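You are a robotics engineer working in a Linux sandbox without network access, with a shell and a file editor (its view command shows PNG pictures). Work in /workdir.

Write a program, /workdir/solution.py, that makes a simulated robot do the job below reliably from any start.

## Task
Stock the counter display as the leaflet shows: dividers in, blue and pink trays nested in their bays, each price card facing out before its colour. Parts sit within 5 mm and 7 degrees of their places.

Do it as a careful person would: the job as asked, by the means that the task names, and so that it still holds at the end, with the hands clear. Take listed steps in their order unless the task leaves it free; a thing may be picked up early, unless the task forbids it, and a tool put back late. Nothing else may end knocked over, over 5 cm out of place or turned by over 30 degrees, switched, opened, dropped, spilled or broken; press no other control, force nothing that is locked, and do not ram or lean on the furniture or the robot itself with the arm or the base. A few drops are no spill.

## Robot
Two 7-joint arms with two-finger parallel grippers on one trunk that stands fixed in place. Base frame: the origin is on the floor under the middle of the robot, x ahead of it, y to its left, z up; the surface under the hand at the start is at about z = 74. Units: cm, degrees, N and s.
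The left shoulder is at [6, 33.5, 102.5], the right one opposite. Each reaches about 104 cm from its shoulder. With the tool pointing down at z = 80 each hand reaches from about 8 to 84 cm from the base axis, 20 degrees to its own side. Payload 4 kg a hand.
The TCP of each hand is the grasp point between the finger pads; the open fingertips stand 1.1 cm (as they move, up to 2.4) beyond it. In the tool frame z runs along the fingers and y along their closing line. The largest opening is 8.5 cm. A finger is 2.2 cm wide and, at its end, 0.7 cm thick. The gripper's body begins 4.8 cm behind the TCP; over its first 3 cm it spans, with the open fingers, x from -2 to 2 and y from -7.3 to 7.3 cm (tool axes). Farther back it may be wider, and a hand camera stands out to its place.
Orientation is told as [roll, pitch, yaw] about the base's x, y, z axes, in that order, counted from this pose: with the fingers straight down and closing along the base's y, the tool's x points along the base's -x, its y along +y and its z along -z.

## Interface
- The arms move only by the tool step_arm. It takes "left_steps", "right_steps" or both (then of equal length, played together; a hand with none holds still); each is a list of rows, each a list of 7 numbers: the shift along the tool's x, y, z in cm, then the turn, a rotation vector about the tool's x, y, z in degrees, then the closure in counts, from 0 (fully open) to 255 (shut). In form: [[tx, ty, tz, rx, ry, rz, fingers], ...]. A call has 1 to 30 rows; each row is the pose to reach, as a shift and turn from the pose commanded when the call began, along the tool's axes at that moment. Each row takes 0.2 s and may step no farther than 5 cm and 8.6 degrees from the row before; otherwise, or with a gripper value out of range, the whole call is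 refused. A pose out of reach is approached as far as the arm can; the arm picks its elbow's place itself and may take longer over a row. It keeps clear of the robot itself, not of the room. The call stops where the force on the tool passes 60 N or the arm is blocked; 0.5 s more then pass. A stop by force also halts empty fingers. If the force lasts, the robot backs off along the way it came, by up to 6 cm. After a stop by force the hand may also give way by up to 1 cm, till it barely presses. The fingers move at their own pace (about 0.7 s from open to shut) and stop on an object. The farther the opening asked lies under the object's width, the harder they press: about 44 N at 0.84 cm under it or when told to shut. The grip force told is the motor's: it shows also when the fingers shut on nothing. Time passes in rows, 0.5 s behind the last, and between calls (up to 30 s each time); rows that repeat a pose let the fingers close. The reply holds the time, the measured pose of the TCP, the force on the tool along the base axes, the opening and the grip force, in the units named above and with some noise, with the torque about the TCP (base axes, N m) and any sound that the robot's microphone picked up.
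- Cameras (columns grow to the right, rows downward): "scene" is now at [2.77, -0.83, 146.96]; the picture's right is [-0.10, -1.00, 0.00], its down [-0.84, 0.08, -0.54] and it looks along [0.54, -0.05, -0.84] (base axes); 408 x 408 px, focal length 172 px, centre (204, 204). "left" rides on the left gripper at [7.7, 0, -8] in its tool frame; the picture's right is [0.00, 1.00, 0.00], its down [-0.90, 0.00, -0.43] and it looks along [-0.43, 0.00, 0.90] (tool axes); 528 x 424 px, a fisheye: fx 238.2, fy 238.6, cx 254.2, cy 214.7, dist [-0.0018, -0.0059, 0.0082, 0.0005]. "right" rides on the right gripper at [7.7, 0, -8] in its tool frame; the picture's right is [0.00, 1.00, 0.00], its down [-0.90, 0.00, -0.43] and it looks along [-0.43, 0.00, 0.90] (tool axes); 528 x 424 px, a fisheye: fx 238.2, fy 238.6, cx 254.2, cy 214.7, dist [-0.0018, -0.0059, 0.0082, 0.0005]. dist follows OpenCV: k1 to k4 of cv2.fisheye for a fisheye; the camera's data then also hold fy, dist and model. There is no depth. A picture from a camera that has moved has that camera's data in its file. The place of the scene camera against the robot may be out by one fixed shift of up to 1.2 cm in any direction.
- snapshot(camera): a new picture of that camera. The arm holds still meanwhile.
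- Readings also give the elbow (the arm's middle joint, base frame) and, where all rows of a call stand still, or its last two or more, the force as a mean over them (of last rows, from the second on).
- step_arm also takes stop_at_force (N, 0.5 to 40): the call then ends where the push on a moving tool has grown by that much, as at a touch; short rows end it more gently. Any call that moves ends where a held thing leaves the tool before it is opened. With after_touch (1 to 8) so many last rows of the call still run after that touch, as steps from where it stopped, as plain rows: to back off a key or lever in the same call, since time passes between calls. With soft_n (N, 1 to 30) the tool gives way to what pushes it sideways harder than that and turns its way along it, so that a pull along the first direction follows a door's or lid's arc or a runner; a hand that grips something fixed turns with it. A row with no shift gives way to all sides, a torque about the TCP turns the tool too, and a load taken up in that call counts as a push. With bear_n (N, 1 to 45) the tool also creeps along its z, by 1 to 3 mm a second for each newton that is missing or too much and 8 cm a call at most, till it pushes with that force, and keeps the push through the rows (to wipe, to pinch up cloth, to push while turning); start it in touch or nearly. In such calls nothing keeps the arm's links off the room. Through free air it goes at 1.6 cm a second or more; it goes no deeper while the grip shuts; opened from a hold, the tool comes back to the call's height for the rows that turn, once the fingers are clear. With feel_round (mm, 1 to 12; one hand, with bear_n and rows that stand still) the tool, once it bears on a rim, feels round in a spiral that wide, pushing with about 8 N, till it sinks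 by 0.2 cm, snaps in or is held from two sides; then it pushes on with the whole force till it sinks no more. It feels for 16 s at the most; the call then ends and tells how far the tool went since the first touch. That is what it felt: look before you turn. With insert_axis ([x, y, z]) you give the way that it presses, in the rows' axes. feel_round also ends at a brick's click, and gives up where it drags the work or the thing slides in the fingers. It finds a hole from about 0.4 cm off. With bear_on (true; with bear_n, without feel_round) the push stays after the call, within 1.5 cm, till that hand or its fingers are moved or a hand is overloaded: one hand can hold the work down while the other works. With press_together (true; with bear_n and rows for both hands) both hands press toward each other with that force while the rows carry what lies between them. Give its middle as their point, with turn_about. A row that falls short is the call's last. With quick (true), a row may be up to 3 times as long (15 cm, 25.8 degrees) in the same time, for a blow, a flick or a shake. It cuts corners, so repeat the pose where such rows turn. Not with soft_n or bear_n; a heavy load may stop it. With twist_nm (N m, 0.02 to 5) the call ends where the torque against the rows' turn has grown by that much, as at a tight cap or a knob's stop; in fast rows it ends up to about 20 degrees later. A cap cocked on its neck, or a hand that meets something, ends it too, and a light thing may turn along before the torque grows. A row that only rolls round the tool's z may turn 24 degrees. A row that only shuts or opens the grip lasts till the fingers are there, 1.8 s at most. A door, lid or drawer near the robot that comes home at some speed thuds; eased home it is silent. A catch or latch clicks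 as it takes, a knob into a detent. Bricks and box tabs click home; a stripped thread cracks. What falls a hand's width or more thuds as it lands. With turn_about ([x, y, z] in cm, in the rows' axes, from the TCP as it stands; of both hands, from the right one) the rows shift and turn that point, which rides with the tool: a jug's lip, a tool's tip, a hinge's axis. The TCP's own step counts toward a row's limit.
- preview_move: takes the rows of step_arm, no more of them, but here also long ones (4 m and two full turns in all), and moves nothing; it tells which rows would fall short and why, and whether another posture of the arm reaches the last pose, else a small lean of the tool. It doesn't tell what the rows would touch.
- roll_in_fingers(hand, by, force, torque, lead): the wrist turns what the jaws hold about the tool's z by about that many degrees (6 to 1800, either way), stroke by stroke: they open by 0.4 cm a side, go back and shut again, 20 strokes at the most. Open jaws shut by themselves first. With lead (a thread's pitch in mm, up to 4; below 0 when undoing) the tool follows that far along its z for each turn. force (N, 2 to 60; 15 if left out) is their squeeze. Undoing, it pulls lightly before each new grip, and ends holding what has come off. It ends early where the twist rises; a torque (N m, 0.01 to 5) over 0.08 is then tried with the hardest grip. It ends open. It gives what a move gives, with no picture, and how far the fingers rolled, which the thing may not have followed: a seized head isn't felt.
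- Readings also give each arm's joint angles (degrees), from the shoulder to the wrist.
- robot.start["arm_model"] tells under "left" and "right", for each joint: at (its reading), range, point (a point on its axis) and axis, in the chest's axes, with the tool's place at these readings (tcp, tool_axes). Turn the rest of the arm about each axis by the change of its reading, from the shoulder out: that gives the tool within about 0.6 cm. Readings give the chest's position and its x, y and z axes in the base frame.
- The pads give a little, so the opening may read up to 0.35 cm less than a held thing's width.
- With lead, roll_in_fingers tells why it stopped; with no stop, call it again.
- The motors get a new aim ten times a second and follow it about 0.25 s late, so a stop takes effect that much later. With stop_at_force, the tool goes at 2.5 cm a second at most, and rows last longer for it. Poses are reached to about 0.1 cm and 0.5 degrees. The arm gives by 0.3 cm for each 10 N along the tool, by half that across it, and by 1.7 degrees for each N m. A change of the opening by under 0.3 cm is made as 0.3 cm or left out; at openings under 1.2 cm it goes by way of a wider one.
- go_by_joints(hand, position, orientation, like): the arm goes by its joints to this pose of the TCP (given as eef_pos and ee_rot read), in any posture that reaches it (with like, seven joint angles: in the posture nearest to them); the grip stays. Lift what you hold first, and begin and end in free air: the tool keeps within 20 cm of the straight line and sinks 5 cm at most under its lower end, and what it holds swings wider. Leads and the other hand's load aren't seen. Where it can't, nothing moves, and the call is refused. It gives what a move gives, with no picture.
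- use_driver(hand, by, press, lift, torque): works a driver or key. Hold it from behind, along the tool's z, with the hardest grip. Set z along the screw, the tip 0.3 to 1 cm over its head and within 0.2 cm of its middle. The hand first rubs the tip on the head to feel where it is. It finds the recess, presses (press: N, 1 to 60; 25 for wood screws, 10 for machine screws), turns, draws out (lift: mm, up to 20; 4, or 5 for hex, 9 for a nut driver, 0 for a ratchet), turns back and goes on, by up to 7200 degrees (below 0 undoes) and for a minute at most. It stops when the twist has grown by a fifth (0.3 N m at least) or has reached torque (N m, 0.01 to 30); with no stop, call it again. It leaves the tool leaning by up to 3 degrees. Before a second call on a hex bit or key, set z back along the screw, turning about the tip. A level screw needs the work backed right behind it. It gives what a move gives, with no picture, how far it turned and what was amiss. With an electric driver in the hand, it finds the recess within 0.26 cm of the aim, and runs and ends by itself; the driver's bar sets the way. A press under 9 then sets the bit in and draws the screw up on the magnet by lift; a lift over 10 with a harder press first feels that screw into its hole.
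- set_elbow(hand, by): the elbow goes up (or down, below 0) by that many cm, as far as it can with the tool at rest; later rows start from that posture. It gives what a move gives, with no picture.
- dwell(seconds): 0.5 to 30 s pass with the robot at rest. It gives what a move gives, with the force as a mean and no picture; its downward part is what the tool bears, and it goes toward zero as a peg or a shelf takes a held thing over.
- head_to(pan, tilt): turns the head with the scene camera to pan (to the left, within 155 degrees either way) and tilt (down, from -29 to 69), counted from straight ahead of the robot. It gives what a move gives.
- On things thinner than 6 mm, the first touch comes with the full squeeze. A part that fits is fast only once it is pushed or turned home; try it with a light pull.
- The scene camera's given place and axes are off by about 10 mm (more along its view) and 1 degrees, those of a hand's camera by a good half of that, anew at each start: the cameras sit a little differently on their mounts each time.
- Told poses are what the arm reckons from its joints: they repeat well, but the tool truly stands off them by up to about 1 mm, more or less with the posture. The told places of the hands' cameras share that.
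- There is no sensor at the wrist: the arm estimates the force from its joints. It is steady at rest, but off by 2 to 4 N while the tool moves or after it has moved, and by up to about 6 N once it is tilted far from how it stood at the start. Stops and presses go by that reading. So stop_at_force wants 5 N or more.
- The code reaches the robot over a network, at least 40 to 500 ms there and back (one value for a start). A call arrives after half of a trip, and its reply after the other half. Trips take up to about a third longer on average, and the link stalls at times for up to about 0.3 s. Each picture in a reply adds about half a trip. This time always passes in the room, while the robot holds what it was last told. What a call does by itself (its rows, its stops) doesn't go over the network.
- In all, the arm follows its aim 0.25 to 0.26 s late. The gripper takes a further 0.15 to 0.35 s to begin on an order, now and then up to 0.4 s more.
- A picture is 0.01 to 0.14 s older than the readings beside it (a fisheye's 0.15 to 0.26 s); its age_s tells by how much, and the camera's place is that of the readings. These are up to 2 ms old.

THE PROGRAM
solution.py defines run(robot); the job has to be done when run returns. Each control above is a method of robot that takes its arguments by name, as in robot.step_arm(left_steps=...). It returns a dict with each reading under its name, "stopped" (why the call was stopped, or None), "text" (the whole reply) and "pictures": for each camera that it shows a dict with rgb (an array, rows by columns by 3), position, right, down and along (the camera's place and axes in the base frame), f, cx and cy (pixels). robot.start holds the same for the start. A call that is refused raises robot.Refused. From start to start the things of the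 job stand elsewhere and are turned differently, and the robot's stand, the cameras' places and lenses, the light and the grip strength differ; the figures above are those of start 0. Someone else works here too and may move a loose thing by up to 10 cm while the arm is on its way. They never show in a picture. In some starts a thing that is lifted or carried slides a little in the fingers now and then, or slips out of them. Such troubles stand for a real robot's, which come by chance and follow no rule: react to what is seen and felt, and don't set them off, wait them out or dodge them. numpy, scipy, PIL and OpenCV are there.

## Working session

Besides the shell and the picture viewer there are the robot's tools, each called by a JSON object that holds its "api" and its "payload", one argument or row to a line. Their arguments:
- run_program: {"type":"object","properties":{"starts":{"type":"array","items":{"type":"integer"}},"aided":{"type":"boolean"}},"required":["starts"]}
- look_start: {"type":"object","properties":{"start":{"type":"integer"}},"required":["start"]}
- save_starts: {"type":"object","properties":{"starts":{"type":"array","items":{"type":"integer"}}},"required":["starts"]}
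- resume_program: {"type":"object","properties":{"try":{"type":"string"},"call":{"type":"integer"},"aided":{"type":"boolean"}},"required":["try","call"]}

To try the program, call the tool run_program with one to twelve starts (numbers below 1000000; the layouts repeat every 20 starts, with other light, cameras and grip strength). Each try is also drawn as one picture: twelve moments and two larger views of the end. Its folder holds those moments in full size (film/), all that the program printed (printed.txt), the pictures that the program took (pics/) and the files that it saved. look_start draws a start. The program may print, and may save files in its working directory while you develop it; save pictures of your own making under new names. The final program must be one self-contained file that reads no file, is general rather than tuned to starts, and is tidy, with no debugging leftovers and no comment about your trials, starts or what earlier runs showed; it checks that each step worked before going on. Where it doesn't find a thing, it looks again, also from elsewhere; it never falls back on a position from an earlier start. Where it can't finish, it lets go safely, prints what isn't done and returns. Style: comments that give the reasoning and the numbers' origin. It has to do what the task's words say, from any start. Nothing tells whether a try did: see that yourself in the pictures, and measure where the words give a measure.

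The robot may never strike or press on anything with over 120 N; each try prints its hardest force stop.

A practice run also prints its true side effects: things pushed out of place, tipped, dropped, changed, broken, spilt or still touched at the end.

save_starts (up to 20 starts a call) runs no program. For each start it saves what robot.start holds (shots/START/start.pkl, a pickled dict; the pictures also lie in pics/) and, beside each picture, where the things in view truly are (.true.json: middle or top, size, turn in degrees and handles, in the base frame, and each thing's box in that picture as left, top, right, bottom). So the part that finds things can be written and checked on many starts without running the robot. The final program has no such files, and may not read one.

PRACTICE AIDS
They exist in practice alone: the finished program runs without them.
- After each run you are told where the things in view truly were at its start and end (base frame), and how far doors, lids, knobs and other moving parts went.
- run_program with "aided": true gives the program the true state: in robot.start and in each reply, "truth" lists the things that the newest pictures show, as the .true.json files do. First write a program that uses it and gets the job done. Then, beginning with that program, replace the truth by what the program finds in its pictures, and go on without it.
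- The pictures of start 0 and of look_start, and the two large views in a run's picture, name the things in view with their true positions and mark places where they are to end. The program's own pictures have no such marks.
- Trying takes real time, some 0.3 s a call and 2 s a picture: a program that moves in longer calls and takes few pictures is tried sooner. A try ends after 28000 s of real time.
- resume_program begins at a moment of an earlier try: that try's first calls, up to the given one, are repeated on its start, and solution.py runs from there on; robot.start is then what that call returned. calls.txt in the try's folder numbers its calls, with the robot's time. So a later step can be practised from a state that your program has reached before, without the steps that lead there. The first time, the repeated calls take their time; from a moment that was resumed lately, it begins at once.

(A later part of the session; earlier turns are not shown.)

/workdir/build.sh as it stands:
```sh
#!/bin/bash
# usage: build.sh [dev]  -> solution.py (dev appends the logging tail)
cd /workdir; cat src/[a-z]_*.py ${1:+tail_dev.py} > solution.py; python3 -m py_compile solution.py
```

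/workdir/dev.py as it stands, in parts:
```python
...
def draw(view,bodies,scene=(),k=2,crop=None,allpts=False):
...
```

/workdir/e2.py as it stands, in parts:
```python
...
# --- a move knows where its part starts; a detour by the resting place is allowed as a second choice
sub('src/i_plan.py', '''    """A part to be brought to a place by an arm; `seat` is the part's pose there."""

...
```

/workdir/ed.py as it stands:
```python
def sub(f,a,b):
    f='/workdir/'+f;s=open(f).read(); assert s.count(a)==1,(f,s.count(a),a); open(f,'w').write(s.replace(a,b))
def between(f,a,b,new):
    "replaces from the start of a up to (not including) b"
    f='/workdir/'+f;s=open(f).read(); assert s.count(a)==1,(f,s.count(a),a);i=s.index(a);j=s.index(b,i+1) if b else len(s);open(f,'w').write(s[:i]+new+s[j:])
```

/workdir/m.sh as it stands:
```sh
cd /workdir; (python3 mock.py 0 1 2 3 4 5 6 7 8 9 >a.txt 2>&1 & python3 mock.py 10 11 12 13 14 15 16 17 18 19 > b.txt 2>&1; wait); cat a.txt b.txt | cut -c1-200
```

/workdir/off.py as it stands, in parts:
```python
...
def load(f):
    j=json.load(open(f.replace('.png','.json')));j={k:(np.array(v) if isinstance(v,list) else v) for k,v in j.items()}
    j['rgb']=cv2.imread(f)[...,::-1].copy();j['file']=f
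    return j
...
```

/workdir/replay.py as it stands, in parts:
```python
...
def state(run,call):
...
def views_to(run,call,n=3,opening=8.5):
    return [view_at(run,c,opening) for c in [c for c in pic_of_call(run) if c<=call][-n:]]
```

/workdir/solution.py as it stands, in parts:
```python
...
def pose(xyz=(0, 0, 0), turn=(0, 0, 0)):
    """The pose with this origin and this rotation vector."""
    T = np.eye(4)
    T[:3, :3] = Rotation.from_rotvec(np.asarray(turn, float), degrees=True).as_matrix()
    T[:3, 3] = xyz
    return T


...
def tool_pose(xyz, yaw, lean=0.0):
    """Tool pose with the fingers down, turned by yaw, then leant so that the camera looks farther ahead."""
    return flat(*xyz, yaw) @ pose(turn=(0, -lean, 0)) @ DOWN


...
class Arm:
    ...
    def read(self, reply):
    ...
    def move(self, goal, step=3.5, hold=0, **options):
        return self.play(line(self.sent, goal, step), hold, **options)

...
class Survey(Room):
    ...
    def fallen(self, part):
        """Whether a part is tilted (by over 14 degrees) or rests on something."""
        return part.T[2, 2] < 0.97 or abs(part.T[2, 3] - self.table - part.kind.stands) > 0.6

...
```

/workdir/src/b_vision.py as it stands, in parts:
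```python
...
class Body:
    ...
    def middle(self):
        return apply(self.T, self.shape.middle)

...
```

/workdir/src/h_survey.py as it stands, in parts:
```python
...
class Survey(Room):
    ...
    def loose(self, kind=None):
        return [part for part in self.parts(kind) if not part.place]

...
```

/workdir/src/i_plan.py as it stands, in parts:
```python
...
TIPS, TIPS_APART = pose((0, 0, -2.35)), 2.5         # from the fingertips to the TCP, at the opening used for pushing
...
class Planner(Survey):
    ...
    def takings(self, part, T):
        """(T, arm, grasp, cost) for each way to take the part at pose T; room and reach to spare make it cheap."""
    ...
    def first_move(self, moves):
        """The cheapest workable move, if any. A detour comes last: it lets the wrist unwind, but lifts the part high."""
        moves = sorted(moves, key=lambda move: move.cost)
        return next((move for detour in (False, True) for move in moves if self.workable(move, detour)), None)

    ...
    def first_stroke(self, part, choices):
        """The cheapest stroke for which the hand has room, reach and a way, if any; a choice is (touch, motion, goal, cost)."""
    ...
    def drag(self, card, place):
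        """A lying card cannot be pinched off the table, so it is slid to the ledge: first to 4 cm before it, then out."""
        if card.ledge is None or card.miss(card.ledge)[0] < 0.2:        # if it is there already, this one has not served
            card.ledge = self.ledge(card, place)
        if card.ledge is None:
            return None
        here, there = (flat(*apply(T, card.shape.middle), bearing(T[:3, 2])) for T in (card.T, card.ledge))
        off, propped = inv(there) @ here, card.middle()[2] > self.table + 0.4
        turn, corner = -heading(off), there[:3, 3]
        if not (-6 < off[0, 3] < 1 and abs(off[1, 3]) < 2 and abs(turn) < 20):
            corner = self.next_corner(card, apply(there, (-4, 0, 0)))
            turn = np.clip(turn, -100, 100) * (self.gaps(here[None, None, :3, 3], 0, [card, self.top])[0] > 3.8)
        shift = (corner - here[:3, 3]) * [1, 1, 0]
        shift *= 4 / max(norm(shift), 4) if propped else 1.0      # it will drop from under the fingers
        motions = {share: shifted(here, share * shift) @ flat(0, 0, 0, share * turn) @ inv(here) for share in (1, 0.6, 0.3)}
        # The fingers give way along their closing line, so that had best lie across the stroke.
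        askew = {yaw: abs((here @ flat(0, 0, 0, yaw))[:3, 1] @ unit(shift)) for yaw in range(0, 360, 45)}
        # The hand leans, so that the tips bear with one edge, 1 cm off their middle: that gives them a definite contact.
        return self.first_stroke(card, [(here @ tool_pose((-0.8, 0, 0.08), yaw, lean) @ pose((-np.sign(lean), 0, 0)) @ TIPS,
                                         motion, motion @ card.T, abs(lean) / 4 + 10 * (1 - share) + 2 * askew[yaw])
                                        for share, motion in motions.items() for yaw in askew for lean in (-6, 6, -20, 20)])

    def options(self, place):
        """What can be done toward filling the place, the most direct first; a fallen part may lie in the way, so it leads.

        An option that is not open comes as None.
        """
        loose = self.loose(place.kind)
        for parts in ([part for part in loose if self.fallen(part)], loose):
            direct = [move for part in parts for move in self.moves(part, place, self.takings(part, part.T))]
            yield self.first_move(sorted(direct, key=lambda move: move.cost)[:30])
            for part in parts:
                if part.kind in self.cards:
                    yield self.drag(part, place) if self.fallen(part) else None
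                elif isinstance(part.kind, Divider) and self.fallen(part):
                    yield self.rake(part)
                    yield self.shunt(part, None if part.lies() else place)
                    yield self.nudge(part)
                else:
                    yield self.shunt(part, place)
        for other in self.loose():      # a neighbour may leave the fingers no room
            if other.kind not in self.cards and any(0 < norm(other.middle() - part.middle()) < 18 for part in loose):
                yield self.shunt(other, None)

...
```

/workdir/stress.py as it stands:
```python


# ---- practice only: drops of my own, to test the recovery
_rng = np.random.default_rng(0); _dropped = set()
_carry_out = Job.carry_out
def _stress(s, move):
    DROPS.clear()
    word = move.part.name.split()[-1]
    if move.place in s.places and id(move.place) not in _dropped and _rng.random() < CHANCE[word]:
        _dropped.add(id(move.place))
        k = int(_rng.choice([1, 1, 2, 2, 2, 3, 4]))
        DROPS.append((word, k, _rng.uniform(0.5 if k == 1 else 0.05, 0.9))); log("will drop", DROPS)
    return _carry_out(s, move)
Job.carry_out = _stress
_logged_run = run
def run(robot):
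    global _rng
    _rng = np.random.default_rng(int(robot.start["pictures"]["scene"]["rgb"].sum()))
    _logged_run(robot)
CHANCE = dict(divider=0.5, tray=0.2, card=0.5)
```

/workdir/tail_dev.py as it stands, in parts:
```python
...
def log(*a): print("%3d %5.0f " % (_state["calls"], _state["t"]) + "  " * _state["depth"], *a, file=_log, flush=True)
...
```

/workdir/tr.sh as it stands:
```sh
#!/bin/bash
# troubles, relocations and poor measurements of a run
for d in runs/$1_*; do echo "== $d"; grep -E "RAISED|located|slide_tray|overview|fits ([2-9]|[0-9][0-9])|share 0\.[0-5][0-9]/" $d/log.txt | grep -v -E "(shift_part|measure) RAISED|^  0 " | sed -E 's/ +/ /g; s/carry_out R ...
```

{"api": "run_program", "payload": {
  "starts": [625,626,627,628,629]
}}

```text
start 625: the program ran to its end; ended at 1561 s after 806 calls; force stops 0; side effects: none; picture: runs/064_start625/film.png
truly, at the start (base frame, cm): shelf divider middle [29.2, -0.1, 76.5], turned 91.0 degrees; shelf divider middle [33.3, 0.5, 76.5], turned -94.0 degrees; shelf divider middle [38.6, 5.2, 76.5], turned -83.0 degrees; snack tray middle [65.1, 27.0, 75.9], turned -89.0 degrees; snack tray middle [43.4, -43.8, 75.9], turned 97.0 degrees; snack tray middle [37.2, 51.1, 75.9], turned -21.0 degrees; snack tray middle [61.3, -21.0, 75.9], turned -89.0 degrees; snack tray middle [40.5, 27.7, 75.9], turned 86.0 degrees; snack tray middle [43.4, -19.3, 75.9], turned 84.0 degrees; snack tray middle [72.0, 42.5, 75.9], turned 172.0 degrees; price card middle [71.1, -33.3, 77.1], turned -66.0 degrees; price card middle [66.5, -35.3, 77.1], turned -66.0 degrees; counter display middle [52.7, 3.0, 79.0], turned -90.0 degrees; ticket block middle [68.8, -34.3, 75.0], turned -66.0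 degrees; leaflet middle [81.7, -5.9, 87.3], turned -92.0 degrees
truly, at the end (base frame, cm): shelf divider middle [53.1, -9.7, 78.7], turned -180.0 degrees; shelf divider middle [53.1, 3.1, 78.7], turned 0.0 degrees; shelf divider middle [53.0, 15.8, 78.7], turned 0.0 degrees; snack tray middle [53.0, 9.5, 79.2], turned -91.0 degrees; snack tray middle [53.0, 9.5, 78.1], turned -91.0 degrees; snack tray middle [53.0, 9.5, 78.7], turned 89.0 degrees; snack tray middle [53.0, 9.5, 79.8], turned -91.0 degrees; snack tray middle [52.9, -3.5, 78.1], turned -90.0 degrees; snack tray middle [52.9, -3.5, 78.7], turned 90.0 degrees; snack tray middle [52.9, -3.5, 79.2], turned 90.0 degrees; price card middle [68.2, -34.8, 76.1], turned -66.0 degrees; price card middle [65.9, -35.6, 77.1], turned -66.0 degrees
the divider slipped out of the fingers; looking again
the pink tray slipped out of the fingers; looking again
the blue tray slipped out of the fingers; looking again
the blue card slipped out of the fingers; looking again
no blue card can be taken; looking again
no blue card can be taken; looking again
no blue card can be taken; looking again
no blue card can be taken; looking again
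no blue card can be taken; looking again
no blue card can be taken; looking again
no blue card can be taken; looking again
no blue card can be taken; looking again
Stopping: no blue card could be put in
Not done: blue card, pink card

start 626: the simulator could not run this start; take another

start 627: the program ran to its end; ended at 1998 s after 904 calls; force stops 0; side effects: none; picture: runs/064_start627/film.png
truly, at the start (base frame, cm): shelf divider middle [22.2, -2.4, 76.5], turned 75.0 degrees; shelf divider middle [28.7, -14.9, 76.5], turned -89.0 degrees; shelf divider middle [34.2, -20.8, 76.5], turned -92.0 degrees; snack tray middle [61.0, 6.0, 75.9], turned -104.0 degrees; snack tray middle [42.5, -61.0, 75.9], turned 81.0 degrees; snack tray middle [37.9, 23.3, 75.9], turned 5.0 degrees; snack tray middle [50.0, -40.7, 75.9], turned -79.0 degrees; snack tray middle [35.8, 5.7, 75.9], turned -97.0 degrees; snack tray middle [31.1, -40.9, 75.9], turned -90.0 degrees; snack tray middle [66.1, 25.2, 75.9], turned -102.0 degrees; price card middle [62.0, -56.1, 77.1], turned -77.0 degrees; price card middle [57.1, -57.2, 77.1], turned -77.0 degrees; counter display middle [47.7, -17.0, 79.0], turned -90.0 degrees; leaflet middle [79.5, -26.5, 87.3], turned -89.0 degrees; ticket block middle [59.5, -56.6, 75.0], turned -77.0 degrees
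truly, at the end (base frame, cm): shelf divider middle [48.0, -4.2, 78.7], turned -180.0 degrees; shelf divider middle [48.0, -17.0, 78.7], turned 0.0 degrees; shelf divider middle [48.0, -29.8, 78.7], turned 0.0 degrees; snack tray middle [48.0, -10.5, 78.7], turned -89.0 degrees; snack tray middle [48.0, -10.5, 79.2], turned 91.0 degrees; snack tray middle [48.0, -10.5, 78.1], turned 91.0 degrees; snack tray middle [48.0, -10.5, 79.8], turned -89.0 degrees; snack tray middle [48.1, -23.4, 78.1], turned 90.0 degrees; snack tray middle [48.1, -23.4, 79.2], turned -90.0 degrees; snack tray middle [48.1, -23.4, 78.7], turned -90.0 degrees; price card middle [38.0, -10.6, 76.9], turned -90.0 degrees; price card middle [38.0, -23.4, 76.9], turned -90.0 degrees; ticket block middle [59.3, -56.6, 75.0], turned -77.0 degrees
the divider slipped out of the fingers; looking again
the divider slipped out of the fingers; looking again
the divider slipped out of the fingers; looking again
the pink tray slipped out of the fingers; looking again
the blue tray slipped out of the fingers; looking again
the blue card slipped out of the fingers; looking again
the pink card slipped out of the fingers; looking again
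The display is stocked.

start 628: the program ran to its end; ended at 1993 s after 951 calls; force stops 0; side effects: none; picture: runs/064_start628/film.png
truly, at the start (base frame, cm): shelf divider middle [21.9, -7.7, 76.5], turned 102.0 degrees; shelf divider middle [29.0, -3.7, 76.5], turned -84.0 degrees; shelf divider middle [35.0, -0.6, 76.5], turned -90.0 degrees; snack tray middle [56.9, 25.1, 75.9], turned 135.0 degrees; snack tray middle [34.6, -49.5, 75.9], turned 101.0 degrees; snack tray middle [37.0, 42.8, 75.9], turned -87.0 degrees; snack tray middle [57.9, -26.8, 75.9], turned -66.0 degrees; snack tray middle [37.5, 23.7, 75.9], turned -93.0 degrees; snack tray middle [35.5, -29.6, 75.9], turned -48.0 degrees; snack tray middle [60.8, 43.7, 75.9], turned 78.0 degrees; price card middle [54.6, -41.2, 77.1], turned -86.0 degrees; price card middle [49.6, -41.5, 77.1], turned -86.0 degrees; counter display middle [47.7, -2.0, 79.0], turned -90.0 degrees; ticket block middle [52.1, -41.4, 75.0], turned -86.0 degrees; leaflet middle [80.1, -3.9, 87.3], turned -87.0 degrees
truly, at the end (base frame, cm): shelf divider middle [48.1, -2.0, 78.7], turned 0.0 degrees; shelf divider middle [48.1, -14.8, 78.7], turned 0.0 degrees; shelf divider middle [48.0, 10.8, 78.7], turned -180.0 degrees; snack tray middle [47.8, 4.4, 78.7], turned 91.0 degrees; snack tray middle [47.8, 4.4, 79.2], turned -89.0 degrees; snack tray middle [47.8, 4.4, 78.1], turned 91.0 degrees; snack tray middle [47.8, 4.4, 79.8], turned -89.0 degrees; snack tray middle [48.3, -8.4, 78.7], turned 90.0 degrees; snack tray middle [48.3, -8.4, 78.1], turned 90.0 degrees; snack tray middle [48.3, -8.4, 79.2], turned 90.0 degrees; price card middle [38.0, 4.3, 76.9], turned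 -90.0 degrees; price card middle [38.0, -8.3, 76.9], turned -90.0 degrees; ticket block middle [52.3, -41.4, 75.0], turned -85.0 degrees
the divider is not seen where it should be; looking again
the blue card slipped out of the fingers; looking again
The display is stocked.

start 629: the program ran to its end; ended at 1722 s after 817 calls; force stops 0; side effects: none; picture: runs/064_start629/film.png
truly, at the start (base frame, cm): shelf divider middle [38.9, -15.4, 76.5], turned -93.0 degrees; shelf divider middle [44.7, -6.1, 76.5], turned -93.0 degrees; shelf divider middle [49.0, -6.9, 76.5], turned -92.0 degrees; snack tray middle [69.8, 19.7, 75.9], turned 173.0 degrees; snack tray middle [45.3, -50.0, 75.9], turned -27.0 degrees; snack tray middle [51.9, 39.7, 75.9], turned 116.0 degrees; snack tray middle [72.9, -31.4, 75.9], turned -96.0 degrees; snack tray middle [43.1, 16.5, 75.9], turned -11.0 degrees; snack tray middle [51.3, -33.5, 75.9], turned -88.0 degrees; snack tray middle [83.1, 41.5, 75.9], turned 22.0 degrees; price card middle [63.7, -47.4, 77.1], turned -119.0 degrees; price card middle [59.4, -44.9, 77.1], turned -119.0 degrees; counter display middle [62.7, -7.0, 79.0], turned -90.0 degrees; ticket block middle [61.6, -46.1, 75.0], turned -119.0 degrees
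truly, at the end (base frame, cm): shelf divider middle [63.1, -19.8, 78.7], turned 0.0 degrees; shelf divider middle [63.0, 5.8, 78.7], turned 0.0 degrees; shelf divider middle [63.0, -7.0, 78.7], turned 0.0 degrees; snack tray middle [62.9, -0.6, 78.1], turned -90.0 degrees; snack tray middle [62.9, -0.6, 79.2], turned 90.0 degrees; snack tray middle [62.9, -0.6, 78.7], turned 90.0 degrees; snack tray middle [62.9, -0.6, 79.8], turned -90.0 degrees; snack tray middle [63.1, -13.4, 78.1], turned 90.0 degrees; snack tray middle [63.1, -13.4, 78.7], turned -90.0 degrees; snack tray middle [63.1, -13.4, 79.2], turned 90.0 degrees; price card middle [53.0, -0.6, 76.9], turned -90.0 degrees; price card middle [52.9, -13.3, 76.9], turned -90.0 degrees
the divider slipped out of the fingers; looking again
the divider slipped out of the fingers; looking again
the blue tray slipped out of the fingers; looking again
the blue card slipped out of the fingers; looking again
The display is stocked.
```

```bash
cd /workdir && grep -E "seated|slide" runs/064_start628/log.txt | tail -8 | cut -c1-170| sed -E 's/ +/ /g'; W=140 ./tr.sh 064 | sed -n 1,14p; python3 -c "
import pickle;print([(c,s['action']) for c,s in pickle.load(open('runs/064_start625/states.pkl','rb')).items()][-20:-12])"; cat > t93.py <<'E'
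from replay import *
import PIL.Image as I
run='064_start625'
c0=[int(l.split()[0]) for l in open(f'runs/{run}/log.txt') if 'located blue card' in l][0]
s=[c for c in pickle.load(open(f'runs/{run}/states.pkl','rb')) if c>=c0][0]
job=state(run,s);V=views_to(run,c0,3);ims=[]
d=[p for p in job.loose() if p.name=='blue card'][0]
for b in job.bodies:
    if 'card' in b.name or b.name=='block': print(b.name,b.middle(),b.T[2,:3])
for v in V: ims.append(draw(v,[d],job.bodies,3,(d.middle(),190))[...,::-1])
I.fromarray(np.hstack(ims)).save('v/s625.png');print(s)
E
python3 t93.py
```

```text
399 775 seated: [-0.4 -0.02 -0. -0.3 0.38 0.19] D [ 0.07 0.07 0. -0.04] share 0.99/0.86 fits 1 est [ 0.33 -6.45 3.4 ]
399 775 slide_tray [47.96 -8.34 77.3 ]
412 806 seated: [-0.31 0.03 0.08 0.34 -0.12 0.17] D [ 0.08 -0.07 0.05 -0.03] share 0.96/0.66 fits 1 est [ 0.24 -6.37 3.42]
438 852 seated: [-0.2 0.18 -0.12 0.48 -0.02 0.54] D [-0.03 0.05 0. -0.01] share 0.91/0.84 fits 1 est [-0.17 6.53 3.88]
879 1819 seated: [ 0.17 0.05 0.1 -0.98 0.02 -0.66] D [ 0.1 0.13 -0.01 -0.29] share 0.96/0.84 fits 1 est [-10.02 6.27 0.71]
915 1902 seated: [-0.01 0. 0.05 0.15 -0.35 0.23] D [-0.04 -0.09 -0.06 0.19] share 0.87/0.80 fits 1 est [-10.05 -6.28 0.71]
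931 1942 seated: [-0.29 0.11 0.02 -0.33 -0.14 0.84] D [-0.09 0.04 -0.01 0.01] share 0.93/0.84 fits 1 est [-0.19 6.46 4.03]
948 1984 seated: [-0.36 0.03 0.06 -0.31 -0.04 0.17] D [ 0.15 -0.03 0.02 -0.05] share 0.98/0.77 fits 1 est [ 0.22 -6.4 3.44]
== runs/064_start625
 98 175 held: [-0.06 -0. 0.02 0. 0.29 -0. ] D [-0.01 0.02 0.01 -0.03] share 0.92/0.86 fits 2 
148 262 ('the divider slipped out of the fingers')
173 323 located divider [49.07 16.03 77.4 ] up [ 0. 0.92 -0.39] 
242 460 held: [-0.05 0.04 -0.2 -0. -0.03 0.02] D [0.18 0.04 0.03 0.05] share 0.80/0.78 fits 2 
300 563 ('the pink tray slipped out of the fingers')
326 621 located pink tray [50.69 8.22 82.13] up [-0.38 0.43 0.81] 
430 801 ('the blue tray slipped out of the fingers')
456 861 located blue tray [57.95 24.75 75.93] up [-0. 0. 1.] 
539 1001 seated: [ 0.05 0.1 0.06 0.27 -0.51 -1.45] D [-0.01 -0.05 0.03 -0.01] share 0.86/0.82 fits 2 est [0.06 6.55 4.02]
552 1028 ('the blue card slipped out of the fingers')
578 1086 located blue card [ 68.75 -34.4 76.21] up [ 1. -0.01 0.02] 
636 1216 located pink card [ 68.29 -34.74 76.22] up [-1. -0.01 -0.01] 
649 1250 located blue card [ 68.41 -34.69 75.95] up [ 1. -0.02 0.01] 
[(511, 'advance'), (539, 'advance'), (552, 'recover'), (580, 'advance'), (604, 'advance'), (651, 'advance'), (655, 'recover'), (669, 'advance')]
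block [ 68.793 -34.292  75.017] [ 0. -0.  1.]
pink card [ 66.221 -35.457  77.135] [0.054 0.001 0.999]
blue card [ 68.745 -34.405  76.211] [ 1.    -0.006  0.02 ]
580
```

View /workdir/v/s625.png

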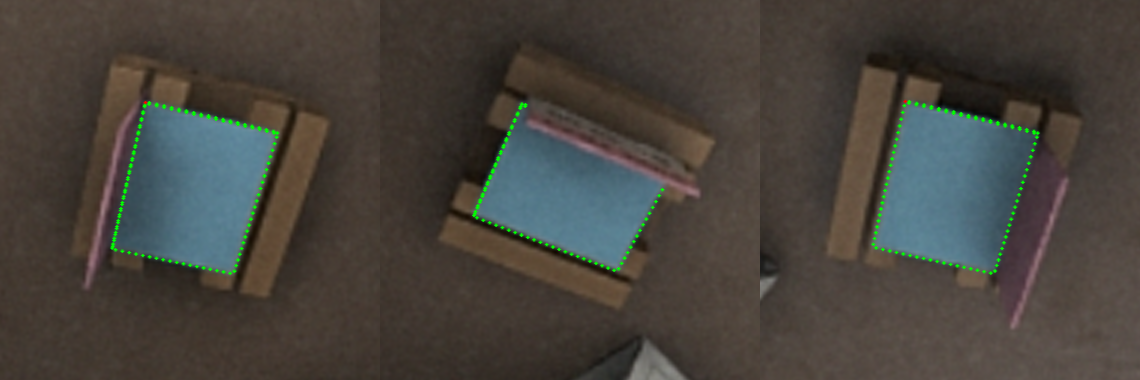

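```bash
cd /workdir && grep -v -E "preview|not workable|as much as|shift True|calibrate|overview|unwound|head_lead|faces_out" runs/064_start625/log.txt | awk '$1>=579 && $1<=672' | sed -E 's/ +/ /g' | cut -c1-165 | awk '/refit/{k=$1 $4; if(c[k]++>1) next} {print}' | head -40; python3 - <<'E'
import PIL.Image as I
im=I.open('/workdir/start0/pics/000_scene.png');print(im.size)
E
ls /workdir/v | grep -i leaf
```

```text
582 1091 ledge [ 0.5 -13. 0.08]
583 1091 choose stroke (blue card[ 70.83 -33.44 76.17 19.01 -87.41 19.92], right, [ 70.15 -33.75 78.73], [ 68. -34.81 78.73]) yaw -155 -> -155
590 1117 pushed [ 68.19 -34.72 88.7 ] [-7. 47. -8. 66. 3. 62. 25.]
590 1117 review [ 66.78 -35.37 76.21]
602 1136 refit pink card[ 66.27 -35.45 74.84 0.9 -4.13 24.35] 3 share 0.69 
602 1136 refit blue card[ 69.3 -34.21 76.18 19.44 -90.84 18.84] 3 share 0.52 
602 1136 refit blue card[ 70.6 -33.62 76.11 19.1 -87.01 19.31] 3 share 0.99 
602 1136 refit block[ 68.59 -34.45 74.02 -0. -0. 24.52] 3 share 0.93 
605 1142 choose stroke (blue card[ 70.6 -33.62 76.11 19.1 -87.01 19.31], right, [ 69.91 -33.93 78.69], [ 67.76 -34.98 78.69]) yaw -155 -> -155
612 1165 pushed [ 68.01 -34.88 88.64] [-3. 46. 1. 67. -4. 62. 30.]
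612 1165 review [ 66.6 -35.52 76.17]
624 1186 refit pink card[ 66.24 -35.51 74.84 1. -4.53 24.33] 3 share 0.61 
624 1186 refit blue card[ 69.07 -34.38 76.11 18.08 -87.29 19.72] 3 share 0.41 
624 1186 refit blue card[ 70.36 -33.78 76.09 18.28 -86.3 19.85] 3 share 0.76 
624 1186 refit block[ 68.3 -34.58 74.02 -0. -0. 24.42] 3 share 0.65 
624 1186 refit pink card[ 66.23 -35.67 76.34 -20.31 92.31 18.73] 3 share 0.75 
636 1216 refit pink card[ 66.11 -35.73 76.15 -19.34 87.15 18.99] 6 share 0.78 
636 1216 refit pink card[ 66.18 -35.7 76.24 -19.67 88.89 18.91] 6 share 0.74 
636 1216 located pink card [ 68.29 -34.74 76.22] up [-1. -0.01 -0.01] 
636 1216 refit blue card[ 70.28 -33.83 76.12 18.87 -89.22 18.4 ] 3 share 0.71 
636 1216 refit blue card[ 70.2 -33.86 76. 19.38 -90.03 18.06] 3 share 0.59 
649 1250 refit blue card[ 66.3 -35.64 76. -114.79 -25.05 -112.91] 6 share 0.99 
649 1250 refit blue card[ 70.5 -33.74 75.93 18.13 -88.21 19.97] 6 share 0.99 
649 1250 located blue card [ 68.41 -34.69 75.95] up [ 1. -0.02 0.01] 
655 1262 choose RAISED Trouble('no blue card can be taken')
655 1262 recover place[-10.06 6.4 0.6 ]
655 1262 free_hand
655 1262 review [ 68.41 -34.69 75.95]
667 1284 refit pink card[ 66.21 -35.67 76.28 -18.61 89.8 19.26] 3 share 0.76 
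667 1284 refit pink card[ 66.18 -35.7 76.25 -17.93 89.03 20.06] 3 share 0.81 
667 1284 refit blue card[ 70.55 -33.74 75.95 17.66 -87.47 20.1 ] 3 share 0.90 
667 1284 refit block[ 68.32 -34.58 74.02 -0. -0. 24.52] 3 share 0.82 
(408, 408)
```

```bash
cd /workdir && cat > e3.py <<'E'
from ed import *
sub('src/i_plan.py','''    def options(self, place):
        """What can be done toward filling the place, the most direct first; a fallen part may lie in the way, so it leads.

        An option that is not open comes as None.
        """
        loose = self.loose(place.kind)
        for parts in ([part for part in loose if self.fallen(part)], loose):
            direct = [move for part in parts for move in self.moves(part, place, self.takings(part, part.T))]
            yield self.first_move(sorted(direct, key=lambda move: move.cost)[:30])
''','''    def fetch(self, parts, place):
        """A move of one of the parts straight to the place, if there is one."""
        moves = [move for part in parts for move in self.moves(part, place, self.takings(part, part.T))]
        return self.first_move(sorted(moves, key=lambda move: move.cost)[:30])

    def options(self, place):
        """What can be done toward filling the place, the most direct first; a fallen part may lie in the way, so it leads.

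        The leaflet has both cards in one step, so a fallen one waits for the other, which it could be slid against.
        An option that is not open comes as None.
        """
        loose = self.loose(place.kind)
        astray = [part for part in loose if self.fallen(part)]
        for other in self.places if astray and place.kind in self.cards else ():
            yield self.fetch([card for card in self.loose(other.kind) if not self.fallen(card)], other)
        for parts in (astray, loose):
            yield self.fetch(parts, place)
''')
sub('src/i_plan.py','''        # The hand leans, so that the tips bear with one edge, 1 cm off their middle: that gives them a definite contact.
        return self.first_stroke(card, [(here @ tool_pose((-0.8, 0, 0.08), yaw, lean) @ pose((-np.sign(lean), 0, 0)) @ TIPS,
''','''        # The hand leans, so that the tips bear with one edge, 1 cm off their middle: that gives them a definite contact.
        spot = (-0.8, 0, 0.5 if propped else 0.08)      # they feel their way down, so they can start clear of a prop
        return self.first_stroke(card, [(here @ tool_pose(spot, yaw, lean) @ pose((-np.sign(lean), 0, 0)) @ TIPS,
''')
E
python3 e3.py; python3 mkexp.py 064_start625 580 '[]' 2 && python3 -m py_compile solution.py && echo ok
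```

```text
ok
```

{"api": "resume_program", "payload": {
  "try": "064_start625",
  "call": 580
}}

```text
start 625: the program ran to its end; ended at 1598 s after 222 calls; force stops 0; side effects: none; picture: runs/065_start625/film.png
truly, at the start (base frame, cm): shelf divider middle [29.2, -0.1, 76.5], turned 91.0 degrees; shelf divider middle [33.3, 0.5, 76.5], turned -94.0 degrees; shelf divider middle [38.6, 5.2, 76.5], turned -83.0 degrees; snack tray middle [65.1, 27.0, 75.9], turned -89.0 degrees; snack tray middle [43.4, -43.8, 75.9], turned 97.0 degrees; snack tray middle [37.2, 51.1, 75.9], turned -21.0 degrees; snack tray middle [61.3, -21.0, 75.9], turned -89.0 degrees; snack tray middle [40.5, 27.7, 75.9], turned 86.0 degrees; snack tray middle [43.4, -19.3, 75.9], turned 84.0 degrees; snack tray middle [72.0, 42.5, 75.9], turned 172.0 degrees; price card middle [71.1, -33.3, 77.1], turned -66.0 degrees; price card middle [66.5, -35.3, 77.1], turned -66.0 degrees; counter display middle [52.7, 3.0, 79.0], turned -90.0 degrees; ticket block middle [68.8, -34.3, 75.0], turned -66.0 degrees; leaflet middle [81.7, -5.9, 87.3], turned -92.0 degrees
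truly, at the end (base frame, cm): shelf divider middle [53.1, -9.7, 78.7], turned -180.0 degrees; shelf divider middle [53.1, 3.1, 78.7], turned 0.0 degrees; shelf divider middle [53.0, 15.8, 78.7], turned 0.0 degrees; snack tray middle [53.0, 9.5, 79.2], turned -91.0 degrees; snack tray middle [53.0, 9.5, 78.1], turned -91.0 degrees; snack tray middle [53.0, 9.5, 78.7], turned 89.0 degrees; snack tray middle [53.0, 9.5, 79.8], turned -91.0 degrees; snack tray middle [52.9, -3.5, 78.1], turned -90.0 degrees; snack tray middle [52.9, -3.5, 78.7], turned 90.0 degrees; snack tray middle [52.9, -3.5, 79.2], turned 90.0 degrees; price card middle [43.0, 9.3, 76.9], turned -90.0 degrees; price card middle [43.0, -3.3, 76.9], turned -90.0 degrees
the fingers met something over the blue card; looking again
filled 12
```

```bash
cd /workdir && grep -E "choose|located|filled|RAISED|refit block|ledge" runs/065_start625/log.txt | sed -E 's/ +/ /g' | cut -c1-135; sed -i 's/NOTHING/NOTHING/' build.sh; ./build.sh dev && cat stress.py >> solution.py && python3 -m py_compile solution.py
```

```text
583 1092 choose (pink card[ 66.33 -35.4 74.84 0.68 -3.04 24.18], right, 0, place[-10.06 -6.4 0.6 ], 4.62)
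616 1172 filled [0.13 0.39]
622 1185 ledge [ 0.5 -13. 0.08]
623 1185 choose stroke (blue card[ 70.83 -33.44 76.17 19.01 -87.41 19.92], right, [ 70.15 -33.75 79.15], [ 66.56 -35.52 79.15]) yaw -15
642 1229 refit block[ 67.74 -34.71 74.01 -0. -0. 25.35] 3 share 0.61 
645 1234 choose stroke (blue card[ 67.67 -34.81 75.64 15.03 -72.37 22.54], right, [ 65.71 -35.71 79.24], [ 62.16 -37.54 79.24]) yaw -15
664 1277 refit block[ 68.31 -34.63 74.01 -0. -0. 25.2 ] 3 share 0.55 
667 1281 choose stroke (blue card[ 64.41 -36.47 75.82 19.07 -84.15 20.2 ], right, [ 63.74 -36.79 78.93], [ 60.18 -38.61 78.93]) yaw -15
686 1324 refit block[ 68.68 -34.31 74.01 -0. -0. 24.2 ] 3 share 0.07 
698 1346 refit block[ 64.46 -36.4 74.01 0. -0. 25.13] 3 share 0.56 
698 1346 refit block[ 64.46 -36.4 74.01 0. -0. 25.15] 3 share 0.56 
698 1346 refit block[ 63.47 -36.67 74.01 -0. -0. 122.48] 3 share 0.12 
698 1346 refit block[ 63.65 -36.83 74.01 -0. -0. 135.71] 3 share 0.09 
704 1352 choose (blue card[ 60.94 -38.06 74.95 13.07 -60.56 22.89], right, 53, place[-10.06 6.4 0.6 ], 13.36)
709 1377 carry_out RAISED Trouble('the fingers met something over the blue card')
726 1408 refit block[ 64.73 -36.29 74.01 -0. -0. 25.15] 3 share 0.55 
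732 1413 choose (blue card[ 61.2 -37.96 74.95 13.22 -61.09 22.66], right, 53, place[-10.06 6.4 0.6 ], 15.38)
770 1525 filled [0.14 0.88]
783 1552 filled [0.04 1.41]
799 1590 filled [0.19 0.32]
```

{"api": "run_program", "payload": {
  "starts": [630,631,632,633]
}}

```text
start 630: the program ran to its end; ended at 1309 s after 669 calls; force stops 0; side effects: none; picture: runs/066_start630/film.png
truly, at the start (base frame, cm): shelf divider middle [32.5, -3.7, 76.5], turned -77.0 degrees; shelf divider middle [39.2, 0.8, 76.5], turned -88.0 degrees; shelf divider middle [44.0, 1.0, 76.5], turned -87.0 degrees; snack tray middle [68.6, 22.3, 75.9], turned -93.0 degrees; snack tray middle [48.3, -48.0, 75.9], turned -53.0 degrees; snack tray middle [40.6, 44.9, 75.9], turned -78.0 degrees; snack tray middle [65.1, -24.7, 75.9], turned -91.0 degrees; snack tray middle [49.2, 24.2, 75.9], turned -87.0 degrees; snack tray middle [45.7, -30.8, 75.9], turned -96.0 degrees; snack tray middle [61.5, 41.8, 75.9], turned 56.0 degrees; price card middle [66.6, -41.9, 77.1], turned -94.0 degrees; price card middle [61.6, -41.6, 77.1], turned -94.0 degrees; counter display middle [57.7, -2.0, 79.0], turned -90.0 degrees; ticket block middle [64.1, -41.7, 75.0], turned -94.0 degrees
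truly, at the end (base frame, cm): shelf divider middle [58.1, -14.8, 78.7], turned 0.0 degrees; shelf divider middle [58.1, 10.8, 78.7], turned 0.0 degrees; shelf divider middle [58.0, -2.0, 78.7], turned 0.0 degrees; snack tray middle [58.0, 4.4, 79.2], turned -90.0 degrees; snack tray middle [58.0, 4.4, 78.1], turned -90.0 degrees; snack tray middle [58.1, 4.4, 79.8], turned 90.0 degrees; snack tray middle [58.0, 4.4, 78.7], turned -90.0 degrees; snack tray middle [58.1, -8.4, 78.7], turned -90.0 degrees; snack tray middle [58.1, -8.4, 78.1], turned -90.0 degrees; snack tray middle [58.1, -8.4, 79.2], turned -90.0 degrees; price card middle [48.0, 4.4, 76.9], turned -90.0 degrees; price card middle [47.9, -8.5, 76.9], turned -90.0 degrees
the divider slipped out of the fingers; looking again
the divider slipped out of the fingers; looking again
the blue tray slipped out of the fingers; looking again
the pink tray slipped out of the fingers; looking again
the pink tray slipped out of the fingers; looking again
The display is stocked.

start 631: the program ran to its end; ended at 1644 s after 783 calls; force stops 0; side effects: none; picture: runs/066_start631/film.png
truly, at the start (base frame, cm): shelf divider middle [28.2, -16.5, 76.5], turned 95.0 degrees; shelf divider middle [34.1, -13.6, 76.5], turned -83.0 degrees; shelf divider middle [38.6, -12.0, 76.5], turned -90.0 degrees; snack tray middle [60.6, 12.8, 75.9], turned -74.0 degrees; snack tray middle [41.3, -56.3, 75.9], turned 96.0 degrees; snack tray middle [35.5, 34.0, 75.9], turned 85.0 degrees; snack tray middle [75.5, -33.2, 75.9], turned -104.0 degrees; snack tray middle [38.7, 15.2, 75.9], turned -84.0 degrees; snack tray middle [36.9, -37.6, 75.9], turned -117.0 degrees; snack tray middle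 [56.2, 31.1, 75.9], turned 176.0 degrees; price card middle [69.5, -51.8, 77.1], turned -123.0 degrees; price card middle [65.3, -49.1, 77.1], turned -123.0 degrees; counter display middle [52.7, -12.0, 79.0], turned -90.0 degrees; leaflet middle [82.2, 0.3, 87.3], turned -91.0 degrees
truly, at the end (base frame, cm): shelf divider middle [53.1, 0.8, 78.7], turned 0.0 degrees; shelf divider middle [53.1, -12.0, 78.7], turned 0.0 degrees; shelf divider middle [53.1, -24.8, 78.7], turned 0.0 degrees; snack tray middle [53.1, -5.7, 79.2], turned -90.0 degrees; snack tray middle [53.1, -5.7, 78.7], turned -90.0 degrees; snack tray middle [53.1, -5.7, 79.8], turned -90.0 degrees; snack tray middle [53.1, -18.5, 79.2], turned -90.0 degrees; snack tray middle [53.0, -18.5, 78.7], turned -90.0 degrees; snack tray middle [53.0, -18.5, 78.1], turned -90.0 degrees; price card middle [43.0, -5.5, 76.9], turned -90.0 degrees; price card middle [43.1, -18.3, 76.9], turned -90.0 degrees
the divider slipped out of the fingers; looking again
the divider slipped out of the fingers; looking again
the blue tray slipped out of the fingers; looking again
the pink tray slipped out of the fingers; looking again
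the blue card slipped out of the fingers; looking again
the pink card slipped out of the fingers; looking again
The display is stocked.

start 632: the program ran to its end; ended at 1669 s after 754 calls; force stops 0; side effects: none; picture: runs/066_start632/film.png
truly, at the start (base frame, cm): shelf divider middle [32.0, -8.5, 76.5], turned -93.0 degrees; shelf divider middle [39.2, -8.0, 76.5], turned -95.0 degrees; shelf divider middle [43.6, -12.0, 76.5], turned -90.0 degrees; snack tray middle [74.7, 12.3, 75.9], turned -77.0 degrees; snack tray middle [48.7, -60.5, 75.9], turned 47.0 degrees; snack tray middle [47.3, 29.6, 75.9], turned 19.0 degrees; snack tray middle [64.8, -37.1, 75.9], turned 91.0 degrees; snack tray middle [51.6, 11.5, 75.9], turned -73.0 degrees; snack tray middle [43.8, -34.2, 75.9], turned -85.0 degrees; snack tray middle [74.0, 29.9, 75.9], turned 82.0 degrees; price card middle [68.4, -50.9, 77.1], turned -103.0 degrees; price card middle [63.5, -49.8, 77.1], turned -103.0 degrees; counter display middle [57.7, -12.0, 79.0], turned -90.0 degrees; leaflet middle [86.4, -20.7, 87.3], turned -85.0 degrees; ticket block middle [65.9, -50.3, 75.0], turned -103.0 degrees
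truly, at the end (base frame, cm): shelf divider middle [58.0, -24.8, 78.7], turned 0.0 degrees; shelf divider middle [58.0, 0.8, 78.7], turned 0.0 degrees; shelf divider middle [58.1, -12.0, 78.7], turned 0.0 degrees; snack tray middle [57.9, -5.7, 78.7], turned -90.0 degrees; snack tray middle [57.9, -5.6, 79.2], turned 90.0 degrees; snack tray middle [57.9, -5.7, 78.1], turned 90.0 degrees; snack tray middle [58.0, -5.6, 79.8], turned 90.0 degrees; snack tray middle [57.9, -18.4, 78.1], turned -90.0 degrees; snack tray middle [57.9, -18.4, 78.7], turned -90.0 degrees; snack tray middle [57.9, -18.4, 79.2], turned 90.0 degrees; price card middle [47.9, -5.6, 76.9], turned -90.0 degrees; price card middle [48.0, -18.4, 76.9], turned -90.0 degrees
the divider slipped out of the fingers; looking again
the pink tray slipped out of the fingers; looking again
the pink tray slipped out of the fingers; looking again
the pink card slipped out of the fingers; looking again
The display is stocked.

start 633: the program ran to its end; ended at 1947 s after 951 calls; force stops 0; side effects: none; picture: runs/066_start633/film.png
truly, at the start (base frame, cm): shelf divider middle [29.7, -1.5, 76.5], turned -85.0 degrees; shelf divider middle [37.8, -1.9, 76.5], turned -104.0 degrees; shelf divider middle [70.0, 2.4, 76.5], turned 72.0 degrees; snack tray middle [60.1, 24.9, 75.9], turned -85.0 degrees; snack tray middle [41.2, -44.4, 75.9], turned -138.0 degrees; snack tray middle [34.9, 46.3, 75.9], turned -51.0 degrees; snack tray middle [64.4, -25.2, 75.9], turned -93.0 degrees; snack tray middle [32.8, 20.4, 75.9], turned 176.0 degrees; snack tray middle [32.6, -23.1, 75.9], turned 15.0 degrees; snack tray middle [57.8, 42.9, 75.9], turned 105.0 degrees; price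 card middle [67.1, -41.4, 77.1], turned -105.0 degrees; price card middle [62.3, -40.1, 77.1], turned -105.0 degrees; counter display middle [52.7, -2.0, 79.0], turned -90.0 degrees
truly, at the end (base frame, cm): shelf divider middle [53.0, -2.0, 78.7], turned -180.0 degrees; shelf divider middle [53.1, -14.8, 78.7], turned 180.0 degrees; shelf divider middle [53.0, 10.8, 78.7], turned -180.0 degrees; snack tray middle [53.0, 4.4, 79.2], turned -89.0 degrees; snack tray middle [53.0, 4.4, 78.7], turned 91.0 degrees; snack tray middle [53.0, 4.4, 79.8], turned -89.0 degrees; snack tray middle [53.0, -8.5, 78.7], turned 90.0 degrees; snack tray middle [53.0, -8.5, 78.1], turned 90.0 degrees; snack tray middle [53.0, -8.5, 79.2], turned 90.0 degrees; price card middle [42.9, 4.3, 76.9], turned -90.0 degrees; price card middle [42.9, -8.4, 76.9], turned -90.0 degrees
the divider slipped out of the fingers; looking again
the divider slipped out of the fingers; looking again
the pink tray slipped out of the fingers; looking again
the blue tray slipped out of the fingers; looking again
the blue card slipped out of the fingers; looking again
the pink card slipped out of the fingers; looking again
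The display is stocked.
```

```bash
cd /workdir && cp -r src old/src_067 && ./build.sh && awk 'length>130' src/*.py | wc -l && wc solution.py && grep -n -i -E "\b(trial|run [0-9]|start [0-9]|debug|todo|truth|aided|pickle|open\()" solution.py; grep -n "print(" solution.py; python3 - <<'E'
import ast,re
s=open('/workdir/solution.py').read();t=ast.parse(s)
names=[n.name for n in ast.walk(t) if isinstance(n,(ast.FunctionDef,ast.ClassDef))]+[x.id for n in t.body if isinstance(n,ast.Assign) for y in n.targets for x in ast.walk(y) if isinstance(x,ast.Name)]
print('unused:',[n for n in set(names) if len(re.findall(r'\b%s\b'%n,s))<2])
E
bash m.sh 2>&1 | grep -c "rows"; cat ends.py
```

```text
0
  2030  14293 108868 solution.py
334:        trials = crowd + RANDOM.uniform(0.2, 0.9, (count, 1)) * (leaders - crowd + first - second)
335:        gains = merit(trials) - merits
336:        crowd, merits = np.where(gains[:, None] > 0, trials, crowd), merits + gains.clip(0)
1986:                print("%s; looking again" % trouble)
2023:        print("Stopping: %s" % trouble)
2028:            print(trouble)
2030:    print("Not done: " + ", ".join(left) if left else "The display is stocked.")
unused: []
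20
"montage of the last close-up of each try of a run"
import sys,glob,cv2,numpy as np,json,off
from dev import *
ims=[]
for d in sorted(glob.glob(f'runs/{sys.argv[1]}_*')):
    fs=sorted([f for f in glob.glob(d+'/pics/*.png') if '/000_' not in f],key=lambda f:int(f.split('/')[-1].split('_')[0]))
    im=cv2.imread(fs[-2 if len(sys.argv)<3 else -1])[40:360,40:470].copy();cv2.putText(im,d.split('start')[1],(5,22),0,.8,(0,255,255),2);ims.append(im)
mont(ims,'v/ends.png',cols=4,scale=1)
```

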